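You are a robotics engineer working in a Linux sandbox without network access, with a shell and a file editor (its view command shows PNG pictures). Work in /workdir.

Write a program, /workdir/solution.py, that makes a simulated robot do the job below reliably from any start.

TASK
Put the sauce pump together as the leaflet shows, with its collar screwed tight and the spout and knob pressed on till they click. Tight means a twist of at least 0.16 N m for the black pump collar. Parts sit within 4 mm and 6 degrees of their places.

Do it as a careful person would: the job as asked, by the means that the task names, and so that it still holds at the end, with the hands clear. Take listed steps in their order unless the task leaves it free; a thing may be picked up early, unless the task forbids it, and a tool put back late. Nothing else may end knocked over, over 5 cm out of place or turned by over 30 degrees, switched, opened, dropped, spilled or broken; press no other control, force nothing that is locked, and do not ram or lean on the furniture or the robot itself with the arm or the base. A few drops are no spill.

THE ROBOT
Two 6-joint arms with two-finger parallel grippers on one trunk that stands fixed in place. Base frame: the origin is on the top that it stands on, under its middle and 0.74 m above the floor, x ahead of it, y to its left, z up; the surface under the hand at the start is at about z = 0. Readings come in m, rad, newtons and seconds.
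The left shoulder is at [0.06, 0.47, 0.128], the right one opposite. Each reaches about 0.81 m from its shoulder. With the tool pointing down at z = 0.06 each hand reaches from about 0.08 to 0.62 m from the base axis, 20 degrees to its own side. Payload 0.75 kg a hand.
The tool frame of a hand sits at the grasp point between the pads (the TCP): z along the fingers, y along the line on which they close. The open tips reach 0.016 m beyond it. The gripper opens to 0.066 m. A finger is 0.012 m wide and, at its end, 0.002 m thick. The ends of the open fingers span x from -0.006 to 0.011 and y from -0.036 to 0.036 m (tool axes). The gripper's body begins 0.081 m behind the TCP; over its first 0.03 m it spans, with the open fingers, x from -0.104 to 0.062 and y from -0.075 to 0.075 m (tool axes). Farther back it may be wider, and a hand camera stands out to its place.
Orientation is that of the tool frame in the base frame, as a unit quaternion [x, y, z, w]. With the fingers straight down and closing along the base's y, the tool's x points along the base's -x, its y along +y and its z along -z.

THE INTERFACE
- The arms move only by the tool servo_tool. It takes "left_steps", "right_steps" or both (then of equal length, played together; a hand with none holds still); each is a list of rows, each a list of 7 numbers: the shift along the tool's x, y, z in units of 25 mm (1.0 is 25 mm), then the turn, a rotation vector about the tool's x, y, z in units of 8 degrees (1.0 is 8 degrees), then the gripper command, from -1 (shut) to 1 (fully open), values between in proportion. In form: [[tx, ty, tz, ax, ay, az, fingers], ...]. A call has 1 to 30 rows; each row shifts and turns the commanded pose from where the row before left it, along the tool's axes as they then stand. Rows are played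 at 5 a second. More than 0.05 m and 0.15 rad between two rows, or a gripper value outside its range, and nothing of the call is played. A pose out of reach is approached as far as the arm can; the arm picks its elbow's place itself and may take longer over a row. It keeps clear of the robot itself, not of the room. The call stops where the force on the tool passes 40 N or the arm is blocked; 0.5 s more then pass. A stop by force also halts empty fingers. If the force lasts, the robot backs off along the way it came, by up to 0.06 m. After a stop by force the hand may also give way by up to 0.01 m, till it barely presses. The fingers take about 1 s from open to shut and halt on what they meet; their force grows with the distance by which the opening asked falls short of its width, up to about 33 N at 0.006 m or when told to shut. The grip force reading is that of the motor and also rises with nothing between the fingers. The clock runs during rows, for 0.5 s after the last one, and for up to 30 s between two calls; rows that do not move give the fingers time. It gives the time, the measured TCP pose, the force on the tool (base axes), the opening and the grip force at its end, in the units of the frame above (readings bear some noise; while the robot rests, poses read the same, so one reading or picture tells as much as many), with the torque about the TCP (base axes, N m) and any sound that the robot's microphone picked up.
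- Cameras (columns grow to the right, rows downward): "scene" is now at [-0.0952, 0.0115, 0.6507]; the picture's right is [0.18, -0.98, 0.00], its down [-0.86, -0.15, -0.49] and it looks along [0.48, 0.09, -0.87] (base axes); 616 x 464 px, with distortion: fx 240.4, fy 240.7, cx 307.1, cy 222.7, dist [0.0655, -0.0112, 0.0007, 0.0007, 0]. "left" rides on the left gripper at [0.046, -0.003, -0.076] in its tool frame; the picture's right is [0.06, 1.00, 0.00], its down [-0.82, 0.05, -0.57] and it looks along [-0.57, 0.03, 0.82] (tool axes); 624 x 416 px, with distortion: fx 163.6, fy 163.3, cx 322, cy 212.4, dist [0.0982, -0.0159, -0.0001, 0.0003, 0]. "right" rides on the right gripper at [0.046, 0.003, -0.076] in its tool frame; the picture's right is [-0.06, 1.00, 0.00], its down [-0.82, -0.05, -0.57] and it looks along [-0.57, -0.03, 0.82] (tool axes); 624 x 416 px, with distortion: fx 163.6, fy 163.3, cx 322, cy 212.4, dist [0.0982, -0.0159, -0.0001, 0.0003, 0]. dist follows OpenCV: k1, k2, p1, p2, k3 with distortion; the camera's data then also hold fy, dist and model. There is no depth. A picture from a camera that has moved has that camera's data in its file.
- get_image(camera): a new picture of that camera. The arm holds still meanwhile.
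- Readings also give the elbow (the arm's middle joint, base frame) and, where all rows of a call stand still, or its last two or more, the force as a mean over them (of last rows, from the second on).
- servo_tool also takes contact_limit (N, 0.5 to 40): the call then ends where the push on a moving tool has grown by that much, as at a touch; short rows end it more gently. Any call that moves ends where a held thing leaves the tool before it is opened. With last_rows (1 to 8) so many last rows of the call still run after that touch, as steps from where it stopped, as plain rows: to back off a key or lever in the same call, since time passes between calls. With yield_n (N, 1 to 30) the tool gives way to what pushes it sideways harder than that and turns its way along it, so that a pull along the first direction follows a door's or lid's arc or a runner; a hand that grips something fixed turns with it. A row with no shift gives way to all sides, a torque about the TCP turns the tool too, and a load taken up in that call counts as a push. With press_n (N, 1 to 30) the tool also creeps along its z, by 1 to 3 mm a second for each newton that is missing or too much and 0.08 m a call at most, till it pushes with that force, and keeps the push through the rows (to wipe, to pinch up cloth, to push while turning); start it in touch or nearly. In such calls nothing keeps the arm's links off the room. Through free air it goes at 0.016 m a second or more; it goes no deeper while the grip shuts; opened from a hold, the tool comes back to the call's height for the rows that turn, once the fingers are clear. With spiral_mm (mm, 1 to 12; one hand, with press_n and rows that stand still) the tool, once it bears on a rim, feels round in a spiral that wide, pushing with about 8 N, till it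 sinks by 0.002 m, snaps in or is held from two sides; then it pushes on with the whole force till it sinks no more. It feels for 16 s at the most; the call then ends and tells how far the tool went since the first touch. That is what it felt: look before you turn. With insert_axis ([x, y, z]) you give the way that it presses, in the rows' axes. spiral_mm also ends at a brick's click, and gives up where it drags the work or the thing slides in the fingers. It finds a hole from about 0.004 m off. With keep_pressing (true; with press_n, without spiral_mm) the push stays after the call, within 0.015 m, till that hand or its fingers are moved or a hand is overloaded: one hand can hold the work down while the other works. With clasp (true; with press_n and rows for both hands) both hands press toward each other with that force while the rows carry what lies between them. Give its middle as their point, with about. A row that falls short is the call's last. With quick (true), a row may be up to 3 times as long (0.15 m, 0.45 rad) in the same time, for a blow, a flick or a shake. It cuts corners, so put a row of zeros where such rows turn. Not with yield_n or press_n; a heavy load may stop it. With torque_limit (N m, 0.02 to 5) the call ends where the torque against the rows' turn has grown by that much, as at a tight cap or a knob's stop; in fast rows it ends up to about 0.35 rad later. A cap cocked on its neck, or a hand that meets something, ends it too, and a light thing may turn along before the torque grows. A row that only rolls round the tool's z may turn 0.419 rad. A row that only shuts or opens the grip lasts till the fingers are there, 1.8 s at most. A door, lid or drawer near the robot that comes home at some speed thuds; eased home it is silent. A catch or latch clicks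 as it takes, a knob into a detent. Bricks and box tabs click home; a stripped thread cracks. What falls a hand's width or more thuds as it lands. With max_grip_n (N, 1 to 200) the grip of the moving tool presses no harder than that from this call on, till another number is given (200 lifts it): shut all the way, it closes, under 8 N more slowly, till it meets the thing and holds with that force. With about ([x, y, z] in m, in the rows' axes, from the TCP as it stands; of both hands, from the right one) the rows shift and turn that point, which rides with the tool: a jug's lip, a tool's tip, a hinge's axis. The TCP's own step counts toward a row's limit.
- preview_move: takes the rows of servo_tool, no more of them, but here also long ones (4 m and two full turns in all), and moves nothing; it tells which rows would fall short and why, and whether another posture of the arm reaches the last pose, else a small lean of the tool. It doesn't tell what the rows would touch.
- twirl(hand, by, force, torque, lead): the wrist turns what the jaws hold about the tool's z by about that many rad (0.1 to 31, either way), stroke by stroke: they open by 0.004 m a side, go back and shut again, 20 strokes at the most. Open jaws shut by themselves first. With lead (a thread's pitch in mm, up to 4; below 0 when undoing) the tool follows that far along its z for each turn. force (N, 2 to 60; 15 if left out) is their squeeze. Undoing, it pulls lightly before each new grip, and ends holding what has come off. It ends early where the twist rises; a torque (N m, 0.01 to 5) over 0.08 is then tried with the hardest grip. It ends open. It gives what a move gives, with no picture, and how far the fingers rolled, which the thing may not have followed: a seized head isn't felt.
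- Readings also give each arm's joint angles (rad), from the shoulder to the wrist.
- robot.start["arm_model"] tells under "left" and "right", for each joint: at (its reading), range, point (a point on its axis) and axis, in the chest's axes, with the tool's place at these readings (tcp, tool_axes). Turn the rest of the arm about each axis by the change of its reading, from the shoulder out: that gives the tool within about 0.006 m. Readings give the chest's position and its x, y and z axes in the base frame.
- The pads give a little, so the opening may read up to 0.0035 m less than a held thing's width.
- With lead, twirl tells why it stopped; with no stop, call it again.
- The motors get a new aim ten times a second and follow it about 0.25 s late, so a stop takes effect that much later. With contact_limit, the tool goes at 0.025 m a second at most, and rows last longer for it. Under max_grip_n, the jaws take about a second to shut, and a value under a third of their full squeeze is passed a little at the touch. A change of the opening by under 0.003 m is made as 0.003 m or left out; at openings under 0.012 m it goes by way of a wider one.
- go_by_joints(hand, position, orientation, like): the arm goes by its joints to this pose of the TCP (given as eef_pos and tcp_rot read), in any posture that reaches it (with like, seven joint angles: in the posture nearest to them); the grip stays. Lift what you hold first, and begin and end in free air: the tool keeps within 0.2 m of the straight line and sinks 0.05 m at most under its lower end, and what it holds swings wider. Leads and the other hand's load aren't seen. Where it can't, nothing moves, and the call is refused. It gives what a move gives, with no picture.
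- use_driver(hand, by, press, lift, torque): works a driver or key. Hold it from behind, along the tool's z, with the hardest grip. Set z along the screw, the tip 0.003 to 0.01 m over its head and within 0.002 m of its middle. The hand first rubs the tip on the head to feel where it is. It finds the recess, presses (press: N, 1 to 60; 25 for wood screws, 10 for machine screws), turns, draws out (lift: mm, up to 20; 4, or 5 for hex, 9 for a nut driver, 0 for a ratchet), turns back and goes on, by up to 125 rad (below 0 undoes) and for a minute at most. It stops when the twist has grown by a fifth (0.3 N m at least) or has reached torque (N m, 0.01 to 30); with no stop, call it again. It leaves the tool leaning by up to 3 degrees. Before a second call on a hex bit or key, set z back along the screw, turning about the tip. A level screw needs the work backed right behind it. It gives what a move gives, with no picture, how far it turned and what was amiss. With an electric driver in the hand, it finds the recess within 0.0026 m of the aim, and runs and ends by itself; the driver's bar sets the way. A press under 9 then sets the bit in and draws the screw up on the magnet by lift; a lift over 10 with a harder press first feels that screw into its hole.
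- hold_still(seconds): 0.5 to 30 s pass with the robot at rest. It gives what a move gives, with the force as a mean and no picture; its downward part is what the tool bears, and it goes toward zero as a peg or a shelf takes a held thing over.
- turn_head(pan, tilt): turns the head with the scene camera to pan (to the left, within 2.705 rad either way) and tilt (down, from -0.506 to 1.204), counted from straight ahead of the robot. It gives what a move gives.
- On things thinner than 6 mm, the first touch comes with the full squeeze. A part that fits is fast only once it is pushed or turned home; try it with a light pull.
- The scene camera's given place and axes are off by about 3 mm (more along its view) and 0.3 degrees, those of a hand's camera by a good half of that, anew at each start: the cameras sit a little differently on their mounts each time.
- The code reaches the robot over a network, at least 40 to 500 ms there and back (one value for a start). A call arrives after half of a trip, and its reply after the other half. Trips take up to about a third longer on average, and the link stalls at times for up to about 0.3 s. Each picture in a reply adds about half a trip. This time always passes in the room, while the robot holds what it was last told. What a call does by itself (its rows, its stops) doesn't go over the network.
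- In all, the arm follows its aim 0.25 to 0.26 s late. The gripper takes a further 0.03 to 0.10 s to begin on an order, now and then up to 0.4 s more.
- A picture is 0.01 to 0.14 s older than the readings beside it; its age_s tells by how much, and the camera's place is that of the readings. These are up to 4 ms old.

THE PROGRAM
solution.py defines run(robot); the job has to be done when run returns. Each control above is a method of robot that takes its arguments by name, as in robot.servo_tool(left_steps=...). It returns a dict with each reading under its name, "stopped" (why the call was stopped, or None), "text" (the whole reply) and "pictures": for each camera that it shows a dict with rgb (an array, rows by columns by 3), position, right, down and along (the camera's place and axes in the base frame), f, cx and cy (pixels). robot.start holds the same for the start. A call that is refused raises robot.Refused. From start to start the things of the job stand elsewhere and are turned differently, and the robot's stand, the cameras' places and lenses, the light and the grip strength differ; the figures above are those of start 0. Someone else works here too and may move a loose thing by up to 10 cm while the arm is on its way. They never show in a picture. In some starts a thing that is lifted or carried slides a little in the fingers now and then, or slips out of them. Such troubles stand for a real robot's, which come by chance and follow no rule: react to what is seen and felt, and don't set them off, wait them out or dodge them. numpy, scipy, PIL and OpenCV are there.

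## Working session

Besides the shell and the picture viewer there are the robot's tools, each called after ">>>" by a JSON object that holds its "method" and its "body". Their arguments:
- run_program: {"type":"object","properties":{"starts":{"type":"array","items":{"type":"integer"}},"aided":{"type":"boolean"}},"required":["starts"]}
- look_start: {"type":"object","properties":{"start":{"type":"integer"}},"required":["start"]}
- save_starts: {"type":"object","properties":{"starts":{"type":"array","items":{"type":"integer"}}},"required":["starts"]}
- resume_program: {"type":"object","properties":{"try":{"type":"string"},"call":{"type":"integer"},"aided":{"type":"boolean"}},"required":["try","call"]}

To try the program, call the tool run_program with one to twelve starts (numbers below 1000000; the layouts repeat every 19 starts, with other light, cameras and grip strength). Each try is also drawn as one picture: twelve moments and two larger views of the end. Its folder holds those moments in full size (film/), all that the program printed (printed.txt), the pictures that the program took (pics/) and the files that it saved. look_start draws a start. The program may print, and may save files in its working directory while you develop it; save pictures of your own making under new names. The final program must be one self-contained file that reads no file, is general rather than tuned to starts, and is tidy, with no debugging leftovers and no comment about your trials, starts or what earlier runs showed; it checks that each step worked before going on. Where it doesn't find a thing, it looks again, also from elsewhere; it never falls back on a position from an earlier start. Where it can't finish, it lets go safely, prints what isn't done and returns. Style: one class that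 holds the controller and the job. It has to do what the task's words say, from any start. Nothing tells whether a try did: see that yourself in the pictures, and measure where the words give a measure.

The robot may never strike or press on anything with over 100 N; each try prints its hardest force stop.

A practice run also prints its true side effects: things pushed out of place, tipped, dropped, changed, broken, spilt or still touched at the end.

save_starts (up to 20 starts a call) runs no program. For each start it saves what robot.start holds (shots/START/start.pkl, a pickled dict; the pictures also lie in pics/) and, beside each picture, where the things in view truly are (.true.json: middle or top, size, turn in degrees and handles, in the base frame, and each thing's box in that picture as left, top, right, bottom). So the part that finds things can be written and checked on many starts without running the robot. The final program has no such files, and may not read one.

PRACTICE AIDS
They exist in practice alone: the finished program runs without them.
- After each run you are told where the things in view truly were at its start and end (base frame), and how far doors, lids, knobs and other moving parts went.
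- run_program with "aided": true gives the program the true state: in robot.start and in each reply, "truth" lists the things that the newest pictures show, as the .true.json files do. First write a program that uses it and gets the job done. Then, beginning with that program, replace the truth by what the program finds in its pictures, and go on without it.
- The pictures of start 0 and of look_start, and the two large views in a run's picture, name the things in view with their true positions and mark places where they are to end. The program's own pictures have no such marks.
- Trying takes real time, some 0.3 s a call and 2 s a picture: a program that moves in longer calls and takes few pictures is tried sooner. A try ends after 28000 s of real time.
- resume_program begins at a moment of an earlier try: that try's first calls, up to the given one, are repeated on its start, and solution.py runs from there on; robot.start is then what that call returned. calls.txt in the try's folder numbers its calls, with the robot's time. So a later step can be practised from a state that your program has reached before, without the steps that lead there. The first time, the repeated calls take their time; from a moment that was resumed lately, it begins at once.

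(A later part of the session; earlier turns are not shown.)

```bash
cd /workdir && cat src/d_filter.py src/e_vision.py
```

```text
class Trouble(Exception):
    """A step did not go as it should."""


class PumpFitter:
    """Estimates where things are, plans and plays the arms' moves, and does the job."""

    def __init__(self, robot):
        self.robot = robot
        self.random = np.random.default_rng(0)
        self.readings, self.joints, self.aims, self.astray = {}, {}, {}, set(SIDE)
        self.grips = dict.fromkeys(SIDE, FULL_OPENING)
        self.ways = {hand: np.zeros(6) for hand in SIDE}
        self.trims = {hand: np.zeros(6) for hand in SIDE}
        self.slots, size = {}, 0
        for name in (*SIDE, *EYES.values(), *THINGS):
            self.slots[name] = slice(size, size + (24 if name in SIDE else 6))
            size = self.slots[name].stop
        self.state, self.cov = np.zeros(size), np.zeros((size, size))
        self.parents, self.anchors = {}, dict.fromkeys(THINGS, frame(-UP))
        self.merits = {name: float(name in STOWED) for name in SOUGHT}
        self.traces, self.done, self.clicked = {}, set(), set()
        for name, anchor in STOWED.items():
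            self.put(name, "holder", anchor, spread(0.7, (0.6, 0.6, 2)))
        self.note(robot.start)
        for camera in EYES:
            view = picture(camera, robot.start["pictures"][camera])
            if camera in SIDE:
                self.cov[self.slots[camera], self.slots[camera]] = np.diag(ARM_ERRORS ** 2)
                self.put(view.eye, camera, inverse(self.read_pose(camera)) @ view.read, spread((1.3, 1.3, 2.5), 0.2))
                # The open fingers in its picture tell how the camera sits on the hand.
                self.accept(self.fitted(view, [camera], self.cov))
            else:
                self.put(view.eye, None, view.read, spread((2.5, 2.5, 4), 0.3))

    # ----------------------------------------------------------------------------------- filter

    def read_pose(self, hand):
        return frame(self.readings[hand + "_eef_pos"], Rotation.from_quat(self.readings[hand + "_tcp_rot"]).as_matrix())

    def note(self, reply):
        """Takes in the readings of a reply."""
        self.readings.update(reply)
        for hand in SIDE:
            self.follow(hand, self.read_pose(hand))
        for hand in SIDE:
            name = self.held(hand)
            if name in SNAPPING and any(sound in str(reply.get("heard")) for sound in ("snap", "click")):
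                self.clicked.add(name)
            if name and self.readings[hand + "_gripper_width"] < 0.6 * PARTS[name].width:
                self.lose(name)
                self.lose_aim(hand)
                raise Trouble(f"the {name} has slipped out of the fingers")
        return reply

    def follow(self, hand, pose):
        """Sets a hand's joints from its pose as read; what was learnt of its wobble fades as it moves."""
        joints = np.delete(self.readings[hand + "_joint angles"], 2)
        for _ in range(3):
            tool, points, axes = chain(hand, joints)
            rates = adjoint(inverse(tool)) @ np.r_[np.cross(points, axes).T, axes.T]
            joints = joints + np.linalg.solve(rates.T @ rates + 1e-6 * np.eye(6), rates.T @ untwist(inverse(tool) @ pose))
        keep = np.exp(-2 * np.linalg.norm(joints - self.joints.get(hand, joints)))
        wobble = slice(self.slots[hand].stop - 6, self.slots[hand].stop)
        self.state[wobble] *= keep
        self.cov[wobble] *= keep
        self.cov[:, wobble] *= keep
        self.cov[wobble, wobble] += np.diag((1 - keep ** 2) * ARM_ERRORS[-6:] ** 2)
        self.joints[hand] = joints

    def held(self, hand):
        return next((name for name in PARTS if self.parents.get(name) == hand), None)

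    def load(self, hand):
        return PARTS[self.held(hand)].mass if self.held(hand) else 0.0

    def known(self):
        return [name for name in THINGS if self.root(name) in self.parents]

    def root(self, name):
        """The outermost thing that a thing sits in or on, or the thing itself."""
        return self.root(self.parents[name]) if self.parents.get(name) in THINGS else name

    def family(self, root):
        """A thing and all that sits in or on it."""
        return [root] + [name for child in THINGS if self.parents.get(child) == root for name in self.family(child)]

    def true_tool(self, hand, joints, state=None):
        """Where the tool truly is at these joint readings, and how that follows from the arm's errors."""
        stand, offsets, flex, wobble = (self.state if state is None else state)[self.slots[hand]].reshape(4, 6)
        torques = weight_torques(hand, joints, self.load(hand))
        tool, points, axes = chain(hand, joints + offsets + flex * torques)
        shoulder = frame(SHOULDER[hand])
        tool = shoulder @ twist(stand) @ inverse(shoulder) @ tool @ twist(wobble)
        columns = np.r_[np.cross(points, axes).T, axes.T]
        return tool, np.c_[adjoint(shoulder), columns, columns * torques, adjoint(tool)]

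    def joints_for(self, hand, tool, slack=0.0):
        """The joint readings at which the tool truly has this pose, or None where it is out of reach."""
        stand, offsets, flex, wobble = self.state[self.slots[hand]].reshape(4, 6)
        shoulder = frame(SHOULDER[hand])
        joints = solve(hand, shoulder @ inverse(shoulder @ twist(stand)) @ tool @ inverse(twist(wobble)), slack)
        return None if joints is None else joints - offsets - flex * weight_torques(hand, joints, self.load(hand))

    def located(self, name, state=None):
        """The pose of a hand, camera or thing, and how its small motions follow from the state's."""
        state = self.state if state is None else state
        if name is None:
            return np.eye(4), np.zeros((6, len(state)))
        pose, rates = self.located(self.parents.get(name), state)
        if name in SIDE:
            pose, rates[:, self.slots[name]] = self.true_tool(name, self.joints[name], state)
        else:
            pose = pose @ self.anchors[name] @ twist(state[self.slots[name]])
            rates[:, self.slots[name]] = adjoint(pose)
        return pose, rates

    def pose(self, name, within=None):
        return inverse(self.located(within)[0]) @ self.located(name)[0]

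    def put(self, name, parent, anchor, doubt):
        """Starts a fresh estimate of a thing, in its parent's frame (None is the table)."""
        slot = self.slots[name]
        self.parents[name], self.anchors[name] = parent, anchor
        self.state[slot] = self.cov[slot] = self.cov[:, slot] = 0
        self.cov[slot, slot] = np.diag(doubt ** 2)

    def snapshot(self):
        return dict(self.parents), dict(self.anchors), self.state.copy(), self.cov.copy()

    def restore(self, snapshot):
        self.parents, self.anchors, self.state, self.cov = snapshot

    def attach(self, name, parent):
        """From now on the thing moves with this parent."""
        (pose, rates), (base, base_rates) = self.located(name), self.located(parent)
        change = np.eye(len(self.state))
        change[self.slots[name]] = adjoint(inverse(pose)) @ (rates - base_rates)
        self.cov = change @ self.cov @ change.T
        self.parents[name], self.anchors[name] = parent, inverse(base) @ pose
        self.state[self.slots[name]] = 0

    def doubt(self, name):
        """Has a thing sought anew, beginning round its last place."""
        self.traces[name], self.merits[name] = self.pose(name)[:3, 3], 0.0

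    def lose(self, name):
        self.doubt(name)
        self.done.discard(name)
        del self.parents[name]

    def loosened(self, name, doubt=None):
        """The covariance if a thing may have moved: about the pads if it is held, else about its foot."""
        pose, parent = self.pose(name), self.parents[name]
        if doubt is None:
            doubt = SLIDE if parent in SIDE else MISFIT if parent else NUDGE
        pivot = self.pose(parent) @ frame(PAD) if parent in SIDE else frame(pose[:3, 3])
        effect = adjoint(inverse(pose) @ pivot) * doubt
        cov = self.cov.copy()
        cov[self.slots[name], self.slots[name]] += effect @ effect.T
        return cov

    # ----------------------------------------------------------------------------------- vision

    def shoot(self, camera):
        view = picture(camera, self.robot.get_image(camera=camera)["pictures"][camera])
        if camera in SIDE:
            self.follow(camera, view.read @ inverse(self.anchors[view.eye]))
            view.mask = finger_mask(view, self.pose(view.eye, camera), self.readings[camera + "_gripper_width"])
        else:
            self.anchors[view.eye] = view.read
        view.balls = np.vstack([self.balls(hand, self.joints[hand]) for hand in SIDE if hand != camera])
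        return view

    def balls(self, hand, joints, opening=None):
        opening = self.readings[hand + "_gripper_width"] if opening is None else opening
        return np.vstack([hand_balls(self.true_tool(hand, joints)[0], opening), arm_balls(hand, joints)])

    def in_sight(self, view, points, state=None, but=()):
        """Whether each point (base frame) shows in the picture, with nothing known in front of it."""
        camera = self.located(view.eye, state)[0]
        eye, local = camera[:3, 3], mapped(inverse(camera), points)
        seen = (local[:, 2] > 0.015) & (np.hypot(local[:, 0], local[:, 1]) < 1.9 * local[:, 2])
        seen &= sample(view.mask, pixels(view, local), cv2.INTER_NEAREST, 1) == 0
        for name in (*self.known(), None):
            if name not in but and seen.any():
                back = inverse(self.located(name, state)[0])
                seen[seen] = ~blocked(SHAPES[name or "stand"], mapped(back, points[seen]), mapped(back, eye))
        rays, centres = points[seen] - eye, view.balls[:, :3] - eye
        lengths = np.linalg.norm(rays, axis=1)[:, None]
        along = (rays / lengths @ centres.T).clip(0, lengths)
        aside = (centres ** 2).sum(1) - 2 * along * (rays / lengths @ centres.T) + along ** 2
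        seen[seen] = (aside > view.balls[:, 3] ** 2).all(1)
        return seen

    def marks(self, view, names, state):
        """The points on these things' edges that should show in the picture."""
        eye, count, parts = self.located(view.eye, state)[0][:3, 3], 10, []
        for index, name in enumerate(names):
            pose = self.located(name, state)[0]
            points, steps = edge_points(SHAPES[name], mapped(inverse(pose), eye), count)
            parts.append((points, steps, np.full(len(points), index), mapped(pose, points)))
        points, steps, owners, world = map(np.concatenate, zip(*parts))
        seen = self.in_sight(view, world, state)
        return Bag(names=names, points=points[seen], steps=steps[seen], owners=owners[seen],
                   edges=np.flatnonzero(seen) // count)

    def projected(self, view, marks, state):
        """Where the marks show, their normals and weights, and how they move with their things' poses."""
        camera, camera_rates = self.located(view.eye, state)
        located = [self.located(name, state) for name in marks.names]
        poses = np.array([inverse(camera) @ pose for pose, _ in located])
        axes = poses[marks.owners, :3, :3]
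        local = np.einsum("nij,nj->ni", axes, marks.points) + poses[marks.owners, :3, 3]
        places = pixels(view, local)
        slopes = np.stack([pixels(view, local + 1e-5 * axes[..., k]) - places for k in range(3)], -1) / 1e-5
        along = np.einsum("nij,nj->ni", slopes, marks.steps)
        lengths = np.linalg.norm(along, axis=1) + 1e-9
        return Bag(places=places, normals=along[:, ::-1] * [1, -1] / lengths[:, None], weights=np.minimum(lengths / 4, 1),
                   slopes=np.concatenate([slopes, np.cross(marks.points[:, None], slopes)], -1),
                   scales=view.focal[0] / np.linalg.norm(local, axis=1),
                   rates=np.array([adjoint(inverse(pose)) @ (rates - camera_rates) for pose, rates in located]))

    def guesses(self, view, marks, cov):
        """Changes of the state, as likely as cov says, that lay the marks on edges of the picture."""
        shown = self.projected(view, marks, self.state)
        values, vectors = np.linalg.eigh(cov)
        root = vectors * np.sqrt(values.clip(0))
        moves = np.einsum("nij,njk->nik", shown.slopes, (shown.rates @ root)[marks.owners])
        basis = np.linalg.eigh(np.einsum("n,nij,nik->jk", shown.weights, moves, moves, optimize=True))[1][:, :-8:-1]
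        moves = (moves @ basis).astype(np.float32)
        squares = (moves ** 2).sum(1)
        reach = np.sqrt(shown.weights @ squares ** 2 / (shown.weights @ squares + 1e-9)) + 1e-3
        if reach.max() < 1.3:
            return []
        crowd = self.random.normal(0, 1.3, (2500, len(reach))) * (reach > 0.5)
        pull = 0.004 * np.sqrt(shown.weights.sum())
        for blur in (4, 2.5, 2.5, 1.5, 1.5, 1, 1):
            if blur > 1.5 * reach.max():
                continue
            places = shown.places.astype(np.float32) + np.tensordot(crowd.astype(np.float32), moves, (1, 2))
            scores = edge_match(view, blur, places, shown.normals) @ shown.weights - pull * (crowd ** 2).sum(1)
            best = distinct(crowd * reach, scores, 1.3 * blur, 30)
            leaders, crowd = crowd[best], np.repeat(crowd[best], 30, axis=0)
            crowd += self.random.normal(size=crowd.shape) * np.minimum(0.5 * blur / reach, 0.4) * (reach > 0.5)
            crowd[::30] = leaders
        return list(leaders[:5] @ (root @ basis).T)

    def refined(self, view, names, cov, step, wide=2.0):
        """Fits the things to the picture's edges from a guessed step of the state (an iterated Kalman update)."""
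        marks = self.marks(view, names, self.state + step)
        count, edges = len(names), np.unique(marks.edges, return_inverse=True)[1]
        member = np.eye(count)[marks.owners]
        same_edge = np.eye(edges.max(initial=0) + 1)[edges]
        gain, shares, surety = np.zeros((6 * count, 6 * count)), np.zeros(count), np.zeros(count)
        pulls = np.zeros(6 * count)
        rates = np.zeros((6 * count, len(step)))
        for width in (wide, 0.65 * wide, 0.8, 0.8) if len(edges) else ():
            shown = self.projected(view, marks, self.state + step)
            rates = shown.rates.reshape(6 * count, -1)
            slopes = np.einsum("nk,ni,nij->nkj", member, shown.normals, shown.slopes).reshape(len(edges), -1)
            peaks = edge_peaks(view, shown.places, shown.normals, 2.5 * width + 1)
            prior, start = rates @ cov @ rates.T, slopes @ (rates @ step)
            bias = 0.25 ** 2 + (shown.scales * np.array([SHAPES[name].blur for name in names])[marks.owners]) ** 2
            offsets = np.zeros(len(edges))
            for _ in range(4):
                found, sure = nearest_edges(peaks, offsets, width)
                weights = shown.weights * sure / (0.7 * width) ** 2
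                # The points of one edge share an error of the model, so they count as less than their sum.
                shared = same_edge.T @ (slopes * weights[:, None])
                total = same_edge.T @ weights + same_edge.sum(0) / (same_edge.T @ bias)
                weighted = weights[:, None] * (slopes - same_edge @ (shared / total[:, None]))
                information = weighted.T @ slopes
                solved = np.linalg.solve(np.eye(6 * count) + information @ prior,
                                         np.c_[weighted.T @ (found + start), information])
                pulls, gain = solved[:, 0], solved[:, 1:]
                offsets = slopes @ (prior @ pulls) - start
            step = cov @ (rates.T @ pulls)
            shares, surety = member.T @ shown.weights, member.T @ (shown.weights * sure)
        strain = pulls @ rates @ step
        return Bag(step=step, cov=cov, rates=rates, gain=gain, score=(surety - 0.35 * shares).sum() - 0.15 * strain,
                   shares=dict(zip(names, shares)), sure=dict(zip(names, surety / (shares + 1e-9))))

    def fitted(self, view, names, cov):
        marks = self.marks(view, names, self.state)
        steps = [np.zeros_like(self.state)] + (self.guesses(view, marks, cov) if len(marks.points) > 8 else [])
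        return max((self.refined(view, names, cov, step) for step in steps), key=lambda fit: fit.score)

    def accept(self, fit):
        spill = fit.cov @ fit.rates.T
        cov = fit.cov - spill @ fit.gain @ spill.T
        self.state, self.cov = self.state + fit.step, (cov + cov.T) / 2

    def hue(self, view, name, state, unseen=0):
        """How well the picture's colours suit a thing: from -1 to 1, or unseen where they do not show."""
        pose, camera, votes = self.located(name, state)[0], self.located(view.eye, state)[0], [[], []]
        for colour, sign, points in SHAPES[name].spots:
            points = mapped(pose, points)
            points = mapped(inverse(camera), points[self.in_sight(view, points, state)])
            if len(points):
                votes[sign < 0].append(sign * sample(colour_map(view, colour), pixels(view, points)).mean())
        return min(np.mean(votes[0] or unseen), min(votes[1], default=1) + 0.5)

    def verdicts(self, view, fit):
        """For each thing that shows enough of itself: how surely it is where the fit has it (0 to 1)."""
        return {name: sure + 0.3 * min(self.hue(view, name, self.state + fit.step), 0) * SHAPES[name].vivid
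                for name, sure in fit.sure.items() if fit.shares[name] > 6}

    def look(self, camera, *watched):
        """Takes a picture and learns from it; watched things are also sought a little way off."""
        view = self.shoot(camera)
        names, view.verdicts = self.known(), {}
        if not names:
            return view
        fit = self.fitted(view, names, self.cov)
        for name in watched:
            if name in names:
                other = self.fitted(view, names, self.loosened(name))
                if other.score > fit.score + 2 + 0.04 * sum(other.shares[kin] for kin in self.family(name)):
                    fit = other
        view.verdicts, view.shares = self.verdicts(view, fit), fit.shares
        trusted = [name for name in names if view.verdicts.get(name, 0) > SURE]
        for name in trusted:
            self.merits[name] = max(self.merits[name], view.verdicts[name])
        if trusted:
            self.accept(self.refined(view, trusted, fit.cov, fit.step))
        return view

    def sightings(self, view, root, rest, near):
        """Poses on the table at which a thing, resting in this way, would best explain the picture."""
        camera = self.pose(view.eye)
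        eye, back = camera[:3, 3], inverse(camera).astype(np.float32)
        family = [(SHAPES[name], rest @ self.pose(name, root)) for name in self.family(root)]
        height = max(mapped(pose, model.skin)[:, 2].max() for model, pose in family)
        size = max(np.abs(mapped(pose, model.skin)[:, :2]).max() for model, pose in family)
        blur = 1.5 if size < 0.15 else 4
        pace = 2.3 * blur * (eye[2] + 0.03) / view.focal[0]
        spots = np.mgrid[-0.4:0.8:pace, -0.7:0.7:pace, :1].reshape(3, -1).T
        spots = spots[np.linalg.norm(spots[:, :2] - near[:2], axis=1) < near[2]]
        spots = spots[np.any([self.in_sight(view, spots + z * UP, but=self.family(root)) for z in (0.01, height)], axis=0)]
        for name in (*self.known(), None):
            if name not in self.family(root):
                spots = spots[clearance(SHAPES[name or "stand"], mapped(inverse(self.pose(name)), spots + 0.007 * UP)) > 0.012]
        if not len(spots):
            return []
        bearings = np.arctan2(*(spots - eye).T[1::-1])
        distance = np.median(np.linalg.norm((spots - eye)[:, :2], axis=1))
        period = 2 * np.pi if len(family) > 1 or lean_of(rest) > 0.1 else SHAPES[root].period
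        rows = []
        for aspect in np.arange(0, period + 1e-3, min(pace / size, 15 * DEG)):
            local_eye = turn(2, -aspect) @ [-distance, 0, eye[2]]
            cos, sin = (wave(bearings + aspect).astype(np.float32)[:, None] for wave in (np.cos, np.sin))

            def shown(points):
                x, y, z = points.T.astype(np.float32)
                world = np.stack([cos * x - sin * y, sin * x + cos * y, z + 0 * cos], -1)
                return pixels(view, mapped(back, world + spots[:, None].astype(np.float32)))

            def facing(points):
                return ~np.any([blocked(model, mapped(inverse(pose), points), mapped(inverse(pose), local_eye))
                                for model, pose in family], axis=0)

            edges = [(mapped(pose, points), steps @ pose[:3, :3].T) for model, pose in family
                     for points, steps in [edge_points(model, mapped(inverse(pose), local_eye), 8)]]
            points, steps = map(np.vstack, zip(*edges))
            lengths = np.cumsum(np.linalg.norm(steps, axis=1) * facing(points))
            chosen = np.searchsorted(lengths, (np.arange(48) + 0.5) / 48 * lengths[-1])
            places = shown(points[chosen])
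            along = shown(points[chosen] + steps[chosen]) - places
            normals = along[..., ::-1] * [1, -1] / (np.linalg.norm(along, axis=-1, keepdims=True) + 1e-6)
            scores = edge_match(view, blur, places, normals).mean(1) * blur / 1.5
            for colour, sign, points in SHAPES[root].spots:
                points = mapped(rest, points)
                points = points[facing(points)]
                votes = sign * sample(colour_map(view, colour), shown(points)).mean(1) if len(points) else -sign
                scores += 0.06 * (1 + SHAPES[root].vivid) * (votes - 1)
            best = np.argsort(-scores)[:40]
            rows.append(np.c_[scores[best], spots[best, :2], bearings[best] + aspect])
        rows = np.vstack(rows)
        keys = np.c_[rows[:, 1:3] / pace, 4 * np.cos(rows[:, 3]) * (period > 0), 4 * np.sin(rows[:, 3]) * (period > 0)]
        return [frame((x, y, 0), turn(2, yaw)) @ rest for _, x, y, yaw in rows[distinct(keys, rows[:, 0], 1.6, 20)]]

    def find(self, view, name, near):
        """Seeks a thing on the table within a circle (x, y, radius), and in the places made for it.
        If it is not found, all stays as it was."""
        saved = self.snapshot()
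        self.put(name, None, frame(-UP), spread(0, 0))
        places = [(None, pose) for rest in RESTS.get(name, [np.eye(4)]) for pose in self.sightings(view, name, rest, np.array(near))]
        if name in PARTS and name in self.traces:
            places += [(seat.base, seat.anchor) for seat in self.seats(name)] + [("holder", STOWED.get(name))] * (name in STOWED)
        family, best, still = self.family(name), (max(FOUND, self.merits[name]), None), np.zeros_like(self.state)
        for parent, anchor in places:
            if parent is not None and parent not in self.known():
                continue
            for wide in (2.0 + 2 * (name == "leaflet"), 1.5):
                self.put(name, parent, anchor, spread(0, 0))
                fit = self.refined(view, family, self.loosened(name), still, wide)
                anchor = anchor @ twist(fit.step[self.slots[name]])
            sure = sum(fit.sure[kin] * fit.shares[kin] for kin in family) / (sum(fit.shares.values()) + 2)
            model = SHAPES[name]
            hue = self.hue(view, name, self.state + fit.step, -model.vivid) if model.spots else 1
            merit = sure + 0.15 * (1 + model.vivid) * (hue - 1)
            if merit > best[0] and (parent or self.gap(mapped(anchor, model.skin), family).min() > -0.006):
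                best = (merit, (parent, anchor))
        if best[1] is None:
            self.restore(saved)
            return False
        self.merits[name] = best[0]
        self.put(name, *best[1], spread(0, 0))
        self.accept(self.refined(view, family, self.loosened(name), still))
        return True

    def gap(self, points, but=()):
        """How far each point lies from the things (all but these) and from the robot's stand."""
        return np.min([clearance(SHAPES[name or "stand"], mapped(inverse(self.pose(name)), points))
                       for name in (*self.known(), None) if name is None or name not in but], axis=0)
```

```bash
cd /workdir && cat src/f_motion.py src/g_plan.py
```

```text
    # ----------------------------------------------------------------------------------- motion

    def play(self, hand, aims):
        """Sends the motors' aim through these poses, five a second."""
        rows = []
        for aim in aims:
            step = untwist(inverse(self.aims[hand]) @ aim) / spread(25, 8)
            rows.append([*step.tolist(), float(2 * self.grips[hand] / FULL_OPENING - 1)])
            self.aims[hand] = aim
        for first in range(0, len(rows), 30):
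            reply = self.note(self.robot.servo_tool(**{hand + "_steps": rows[first:first + 30]}))
            if reply["stopped"] or "out of reach" in reply["text"]:
                self.lose_aim(hand)
            if reply["stopped"]:
                break
        return reply

    def aim_for(self, hand, joints):
        return joints + self.trims[hand] + servo_offset(hand, joints, self.load(hand), self.ways[hand])

    def lose_aim(self, hand):
        """After the robot has moved the aim by itself, it is known only roughly."""
        self.astray.add(hand)
        self.ways[hand][:] = self.trims[hand][:] = 0
        self.aims[hand] = chain(hand, self.aim_for(hand, self.joints[hand]))[0]

    def regain_aim(self, hand):
        """Sets the aim outright, where the tool hangs in free air."""
        self.lose_aim(hand)
        aim = self.aims[hand]
        self.note(self.robot.go_by_joints(hand=hand, position=aim[:3, 3].tolist(),
                                          orientation=Rotation.from_matrix(aim[:3, :3]).as_quat().tolist(),
                                          like=np.insert(self.joints[hand], 2, 0).tolist()))
        self.astray.discard(hand)

    def glide(self, hand, path, speed, free=True):
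        """Moves through joint angles, aiming ahead by the sag and friction. In free air, what is missed trims the aim."""
        path = np.array(path)
        tools = [chain(hand, joints)[0] for joints in path]
        steps = np.array([untwist(inverse(a) @ b) for a, b in zip(tools, tools[1:])])
        turning = min(0.45, 4.5 * speed)
        times = np.r_[0, np.cumsum(np.max([np.linalg.norm(steps[:, :3], axis=1) / speed,
                                           np.linalg.norm(steps[:, 3:], axis=1) / turning,
                                           np.abs(np.diff(path, axis=0)).max(1) / 0.6], axis=0))]
        shares = np.linspace(0, 1, int(5 * times[-1]) + 3)
        shares = (shares - np.sin(2 * np.pi * shares) / (4 * np.pi)) * times[-1]
        path = np.array([np.interp(shares, times, column) for column in path.T]).T
        aims = []
        for before, joints in zip(path, path[1:]):
            self.ways[hand] = np.clip(self.ways[hand] + (joints - before) / 0.0015, -1, 1)
            aims.append(chain(hand, self.aim_for(hand, joints))[0])
        reply = self.play(hand, aims + aims[-1:])
        if free and (reply["stopped"] or np.linalg.norm((tools[-1] - self.read_pose(hand))[:3, 3]) > 0.018):
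            self.lose_aim(hand)
            raise Trouble(f"the {hand} arm was held up on its way")
        if free:
            self.trims[hand] += np.clip(path[-1] - self.joints[hand], -0.02, 0.02)
        return reply

    def straight(self, hand, start, end):
        """Joint angles along a straight move of the tool, or None where it leaves the arm's reach."""
        step = untwist(inverse(start) @ end)
        count = int(max(np.linalg.norm(step[:3]) / 0.01, np.linalg.norm(step[3:]) / 0.08)) + 2
        path = [self.joints_for(hand, start @ twist(step * share), 0.04) for share in np.linspace(0, 1, count)]
        if any(joints is None for joints in path) or np.abs(np.diff(path, axis=0)).max() > 0.5:
            return None
        return path

    def slide(self, hand, tool, speed=0.04, start=None):
        """Moves the tool straight to a pose; through free air, unless it goes on from an earlier goal (start)."""
        path = self.straight(hand, self.pose(hand) if start is None else start, tool)
        if path is None:
            raise Trouble(f"a pose is out of the {hand} arm's reach")
        return self.glide(hand, path, speed, start is None)

    def steer(self, hand, tool):
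        """Trims the aim by a share of what the tool lies off this pose."""
        joints = self.joints_for(hand, tool, 0.1)
        if joints is not None:
            self.trims[hand] += 0.6 * np.clip(joints - self.joints[hand], -0.01, 0.01)

    def stir(self, hand, tool, part, radius, wiggle):
        """Moves a part that bears on a rim round in a level spiral, turning it to and fro, till it drops in."""
        top = self.pose(hand)[2, 3]
        for half in range(6):
            angles = (half + np.linspace(0, 1, 13)) * np.pi
            moves = [frame(radius * angle / (6 * np.pi) * turn(2, angle)[:, 0], turn(2, wiggle * np.sin(2.5 * angle)))
                     for angle in angles]
            tools = [frame(part[:3, 3]) @ move @ frame(-part[:3, 3]) @ tool for move in moves]
            self.trace(hand, tools, 0.007)
            if top - self.pose(hand)[2, 3] > 0.0018:
                break
        self.trace(hand, [tools[-1], tool], 0.007)

    def trace(self, hand, tools, speed, free=False):
        """Moves through poses that lie close together."""
        path = [self.joints_for(hand, tool, 0.06) for tool in tools]
        if any(joints is None for joints in path):
            raise Trouble(f"a pose is out of the {hand} arm's reach")
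        return self.glide(hand, path, speed, free)

    def bear(self, hand, force, tool=None):
        """Presses straight down with this force (N), at a pose or where the tool stands."""
        joints = self.joints[hand] if tool is None else self.joints_for(hand, tool, 0.1)
        aim = chain(hand, joints + self.trims[hand]
                    + servo_offset(hand, joints, self.load(hand) - force / 9.81, self.ways[hand]))[0]
        return self.play(hand, [between(self.aims[hand], aim, share) for share in (0.25, 0.5, 0.75, 1, 1, 1)])

    def twist_on(self, hand):
        """The twist (N m) against a clockwise turn about the vertical, from the wrist's last motor."""
        axis = self.read_pose(hand)[:3, 2]
        return np.dot(self.readings[hand + "_torque"], axis) / axis[2]

    def room(self, hand, path, opening=None, carried=None, but=()):
        """The least gap between an arm, with what it carries (name, pose in the tool), and the rest, along a path."""
        rows = []
        for joints in path:
            balls = self.balls(hand, joints, opening)
            if carried:
                skin = mapped(self.true_tool(hand, joints)[0] @ carried[1], SHAPES[carried[0]].skin)
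                balls = np.vstack([balls, np.c_[skin, np.zeros(len(skin))]])
            rows.append(balls)
        balls = np.vstack(rows)
        gaps = self.gap(balls[:, :3], (*but, carried and carried[0]))
        if None not in but:
            gaps = np.minimum(gaps, balls[:, 2])
        return (gaps - balls[:, 3]).reshape(len(rows), -1).min(1)

    def travel(self, hand, tool):
        """Goes to a pose by a way that keeps clear of everything."""
        if hand in self.astray:
            self.regain_aim(hand)
        name, start, goal = self.held(hand), self.joints[hand], self.joints_for(hand, tool, 0.04)
        if goal is None:
            raise Trouble(f"a pose is out of the {hand} arm's reach")
        carried = name and (name, self.pose(name, hand))
        opening = max(self.grips[hand], self.readings[hand + "_gripper_width"])
        ends = self.room(hand, [start, goal], opening, carried)

        def raised(pose, by, back):
            return self.straight(hand, pose, shifted(pose, by * UP - back * pose[:3, 2])) if by + back else []

        def ways():
            lifts = [(0, 0), (0.04, 0), (0, 0.04), (0.09, 0), (0.05, 0.05), (0.16, 0), (0.1, 0.08)]
            outs, ins = ([(sum(lift), path) for lift in lifts for path in [raised(pose, *lift)] if path is not None]
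                         for pose in (self.pose(hand), tool))
            pairs = sorted(((a + b, out, into[::-1]) for a, out in outs for b, into in ins), key=lambda pair: pair[0])
            for _, out, into in pairs:
                yield [start, *out, *into, goal]
            for _ in range(150):
                _, out, into = pairs[self.random.integers(len(pairs))]
                via = (start + goal) / 2 + self.random.normal([0, -0.25, 0, 0, -0.1, 0], [0.4, 0.3, 0.3, 0.3, 0.3, 0.6])
                yield [start, *out, np.clip(via, LOWEST, HIGHEST), *into, goal]

        best = (-np.inf, None)
        for way in ways():
            path = [start] + [joints for a, b in zip(way, way[1:])
                              for joints in np.linspace(a, b, int(np.abs(b - a).max() / 0.05) + 2)[1:]]
            places = np.array([self.true_tool(hand, joints)[0][:3, 3] for joints in path])
            wanted = np.minimum(0.03, np.minimum(*(gap - 0.001 + 0.15 * np.linalg.norm(places - place, axis=1)
                                                   for gap, place in zip(ends, places[[0, -1]]))))
            margin = (self.room(hand, path, opening, carried) - wanted).min()
            best = max(best, (margin, path), key=lambda pair: pair[0])
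            if margin > -0.001:
                break
        if best[0] < -0.012:
            raise Trouble(f"no clear way was found for the {hand} arm")
        self.glide(hand, best[1], 0.1 if name else 0.14)

    def squeeze(self, hand, opening):
        """Sets the fingers, and gives the opening that they come to."""
        self.grips[hand] = opening
        self.play(hand, [self.aims[hand]] * 7)
        return self.readings[hand + "_gripper_width"]

    def park(self, hand):
        """Takes a hand out of the way of the other, and out of the scene camera's view."""
        rest = frame((0.26, 0.5 * SIDE[hand], 0.33), pointing(0, 0))
        if np.linalg.norm(self.pose(hand)[:3, 3] - rest[:3, 3]) > 0.05:
            self.travel(hand, rest)

    # --------------------------------------------------------------------------------- planning

    @staticmethod
    def grasp(name, heading, tilt):
        """The tool's pose in a part's frame."""
        return frame(PARTS[name].grip, pointing(heading, tilt)) @ frame(-PAD)

    def reach_cost(self, hand, tool, lift):
        """How awkward it is to work at a pose, to rise from it and to back away from it (inf: impossible)."""
        costs = []
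        for pose in (tool, shifted(tool, lift * UP), tool @ frame(-STANDOFF * UP)):
            joints = self.joints_for(hand, pose)
            if joints is None:
                return np.inf
            near_limits = (1 - np.minimum(joints - LOWEST, HIGHEST - joints) / [0.3, 0.3, 0.4, 0.5, 0.3, 0.3]).clip(0)
            costs.append((near_limits ** 2).sum() + joints ** 2 @ [0, 0, 0, 0.2, 0, 0.02])
        return max(costs)

    def crowding_cost(self, hand, tool, lift, name, pose, own):
        """How near the arm comes to other things when it works on a part at this pose (inf: it would touch)."""
        opening, carried = PARTS[name].opening, (name, inverse(tool) @ pose)
        path = [self.joints_for(hand, shifted(tool, by * UP)) for by in (0, lift / 2, lift)]
        path += [self.joints_for(hand, tool @ frame(-by * UP)) for by in (STANDOFF / 2, STANDOFF)]
        if any(joints is None for joints in path) or self.room(hand, path, opening, but=[name]).min() < -0.001:
            return np.inf
        gap = min(self.room(hand, path, opening, but=[name, *own, None]).min(),
                  self.room(hand, path[2:3], opening, carried, but=[*own, None])[0] + 0.01)
        return 2 * max(0, 1 - gap / 0.03) ** 2

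    @staticmethod
    def fits_hand(name, grasp):
        """Whether the fingers can shut in this grasp with nothing but their pads meeting the part."""
        balls = np.vstack([hand_balls(grasp, opening) for opening in (PARTS[name].opening, PARTS[name].width + 0.004)])
        return np.all(clearance(SHAPES[name], balls[:, :3]) > balls[:, 3] - 0.0005)

    def placing(self, name, hand, grasp, goals):
        """The best of the goals for a part in this grasp. A round part may be spun at will."""
        anchors = [(goal, goal.anchor @ frame(axes=turn(2, spin))) for goal in goals
                   for spin in ([0] if SHAPES[name].period else HEADINGS)]
        bases = {goal.base: self.pose(goal.base) for goal in goals}
        options = [(self.reach_cost(hand, bases[goal.base] @ anchor @ grasp, goal.gates[0] + HOVER) + goal.cost, goal, anchor)
                   for goal, anchor in anchors]
        best = Bag(cost=np.inf)
        for cost, goal, anchor in sorted(options, key=lambda option: option[0]):
            if cost < best.cost:
                pose = bases[goal.base] @ anchor
                cost += self.crowding_cost(hand, pose @ grasp, goal.gates[0] + HOVER, name, pose,
                                           self.family("well") if goal.base else [])
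            if cost < best.cost:
                best = Bag(**{**vars(goal), "cost": cost, "anchor": anchor, "hand": hand})
        return best

    def plan(self, name, goals, start=None):
        """The best hand and grasp to take a part to one of the goals; or, if it is held, the best goal."""
        spec, parent = PARTS[name], self.parents[name] if start is None else None
        if parent in SIDE:
            return self.placing(name, parent, self.pose(parent, name), goals)
        start = self.pose(name) if start is None else start
        lift, own = spec.gates[0] + HOVER if parent == spec.base else spec.lift, self.family(self.root(parent)) if parent else []
        options = [(self.reach_cost(hand, start @ grasp, lift) + spec.veer(heading)
                    + 3 * (tilt - spec.tilt) ** 2, hand, heading, tilt, grasp)
                   for heading in HEADINGS for tilt in TILTS for grasp in [self.grasp(name, heading, tilt)]
                   if self.fits_hand(name, grasp) for hand in SIDE]
        best, placings = Bag(cost=np.inf), {}
        for cost, hand, heading, tilt, grasp in sorted(options, key=lambda option: option[0]):
            key = (hand, tilt, heading * SHAPES[name].period)
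            if cost < best.cost and key not in placings:
                placings[key] = self.placing(name, hand, grasp, goals).cost
            cost += placings.get(key, 0)
            if cost < best.cost:
                cost += self.crowding_cost(hand, start @ grasp, lift, name, start, own)
            if cost < best.cost:
                best = Bag(cost=cost, hand=hand, grasp=grasp, lift=lift, tilt=tilt, heading=heading)
        return best

    def stroke(self):
        """The hand and the run of grasps that turn the collar clockwise best."""
        pose, best = self.pose("collar"), (-np.inf, None, None)
        for hand in SIDE:
            for tilt in np.arange(0, 31, 6) * DEG:
                run = []
                for heading in np.arange(540, 0, -15) * DEG:
                    tool = pose @ self.grasp("collar", heading, tilt)
                    cost = self.reach_cost(hand, tool, 0) + 0.5 * tilt
                    if cost < np.inf:
                        cost += self.crowding_cost(hand, tool, 0, "collar", pose, self.family("well"))
                    joints = self.joints_for(hand, tool)
                    if cost == np.inf or run and np.abs(joints - run[-1][2]).max() > 0.5:
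                        run = []
                    if cost < np.inf:
                        run = run[-14:] + [(heading, cost, joints)]
                    for first in range(len(run) - 2):
                        merit = np.log(run[first][0] - heading) - 2 * max(cost for _, cost, _ in run[first:])
                        if merit > best[0]:
                            best = (merit, hand, [self.grasp("collar", angle, tilt)
                                                  for angle in np.arange(run[first][0], heading - DEG, -STROKE_STEP)])
        if best[1] is None:
            raise Trouble("neither hand can turn the collar")
        return best[1:]

    def seats(self, name):
        """Where a part belongs. The well takes the body either way round."""
        spec = PARTS[name]
        return [Bag(base=spec.base, anchor=frame(axes=turn(2, yaw)) @ spec.seat, gates=spec.gates, cost=0)
                for yaw in ((0, np.pi) if name == "body" else (0,))]

    def later_cost(self, anchor):
        """How awkward the later steps will be, if the body goes into the well this way round."""
        saved = self.snapshot()
        self.put("body", "well", anchor, spread(0, 0))
        barrel = mapped(self.pose("body"), PARTS["body"].grip)
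        cost = 10 * max(0, min(np.linalg.norm((barrel - place)[:2]) for place in SHOULDER.values()) - 0.48)
        for name, spec in list(PARTS.items())[1:]:
            if name in self.known():
                cost += min(self.plan(name, self.seats(name)).cost, 2 * AWKWARD)
            self.put(name, spec.base, spec.seat, spread(0, 0))
        self.restore(saved)
        return cost

    def stopovers(self, name):
        """Free places on the table where a part can be set down."""
        spots = np.mgrid[0.14:0.4:0.02, -0.3:0.31:0.02, :1].reshape(3, -1).T
        goals = []
        for yaw in np.arange(0, SHAPES[name].period + 1e-3, np.pi / 4)[:8]:
            skin = SHAPES[name].skin @ turn(2, yaw).T
            free = spots[self.gap((spots[:, None] + skin).reshape(-1, 3), [name]).reshape(len(spots), -1).min(1) > 0.035]
            for centre in (self.pose(name)[:3, 3], (0.2, 0, 0)) if len(free) else ():
                anchor = frame(free[np.argmin(np.linalg.norm(free - centre, axis=1))], turn(2, yaw))
                goals.append(Bag(base=None, anchor=anchor, gates=[0.004], cost=0))
        return goals

    def goals(self, name):
        """The seats of a part, and also stopovers if the direct way is awkward."""
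        seats = self.seats(name)
        if name == "body":
            later = [self.later_cost(seat.anchor) for seat in seats]
            for seat, cost in zip(seats, later):
                seat.cost = cost - min(later)
        stopovers = self.stopovers(name) if self.plan(name, seats).cost > AWKWARD else []
        for goal in stopovers:
            goal.cost = self.plan(name, seats, goal.anchor).cost + 0.7 * AWKWARD
        return seats + stopovers

    def chosen(self, name, goals):
        way = self.plan(name, goals)
        if way.cost == np.inf:
            raise Trouble(f"neither hand can take the {name} to its place")
        return way
```

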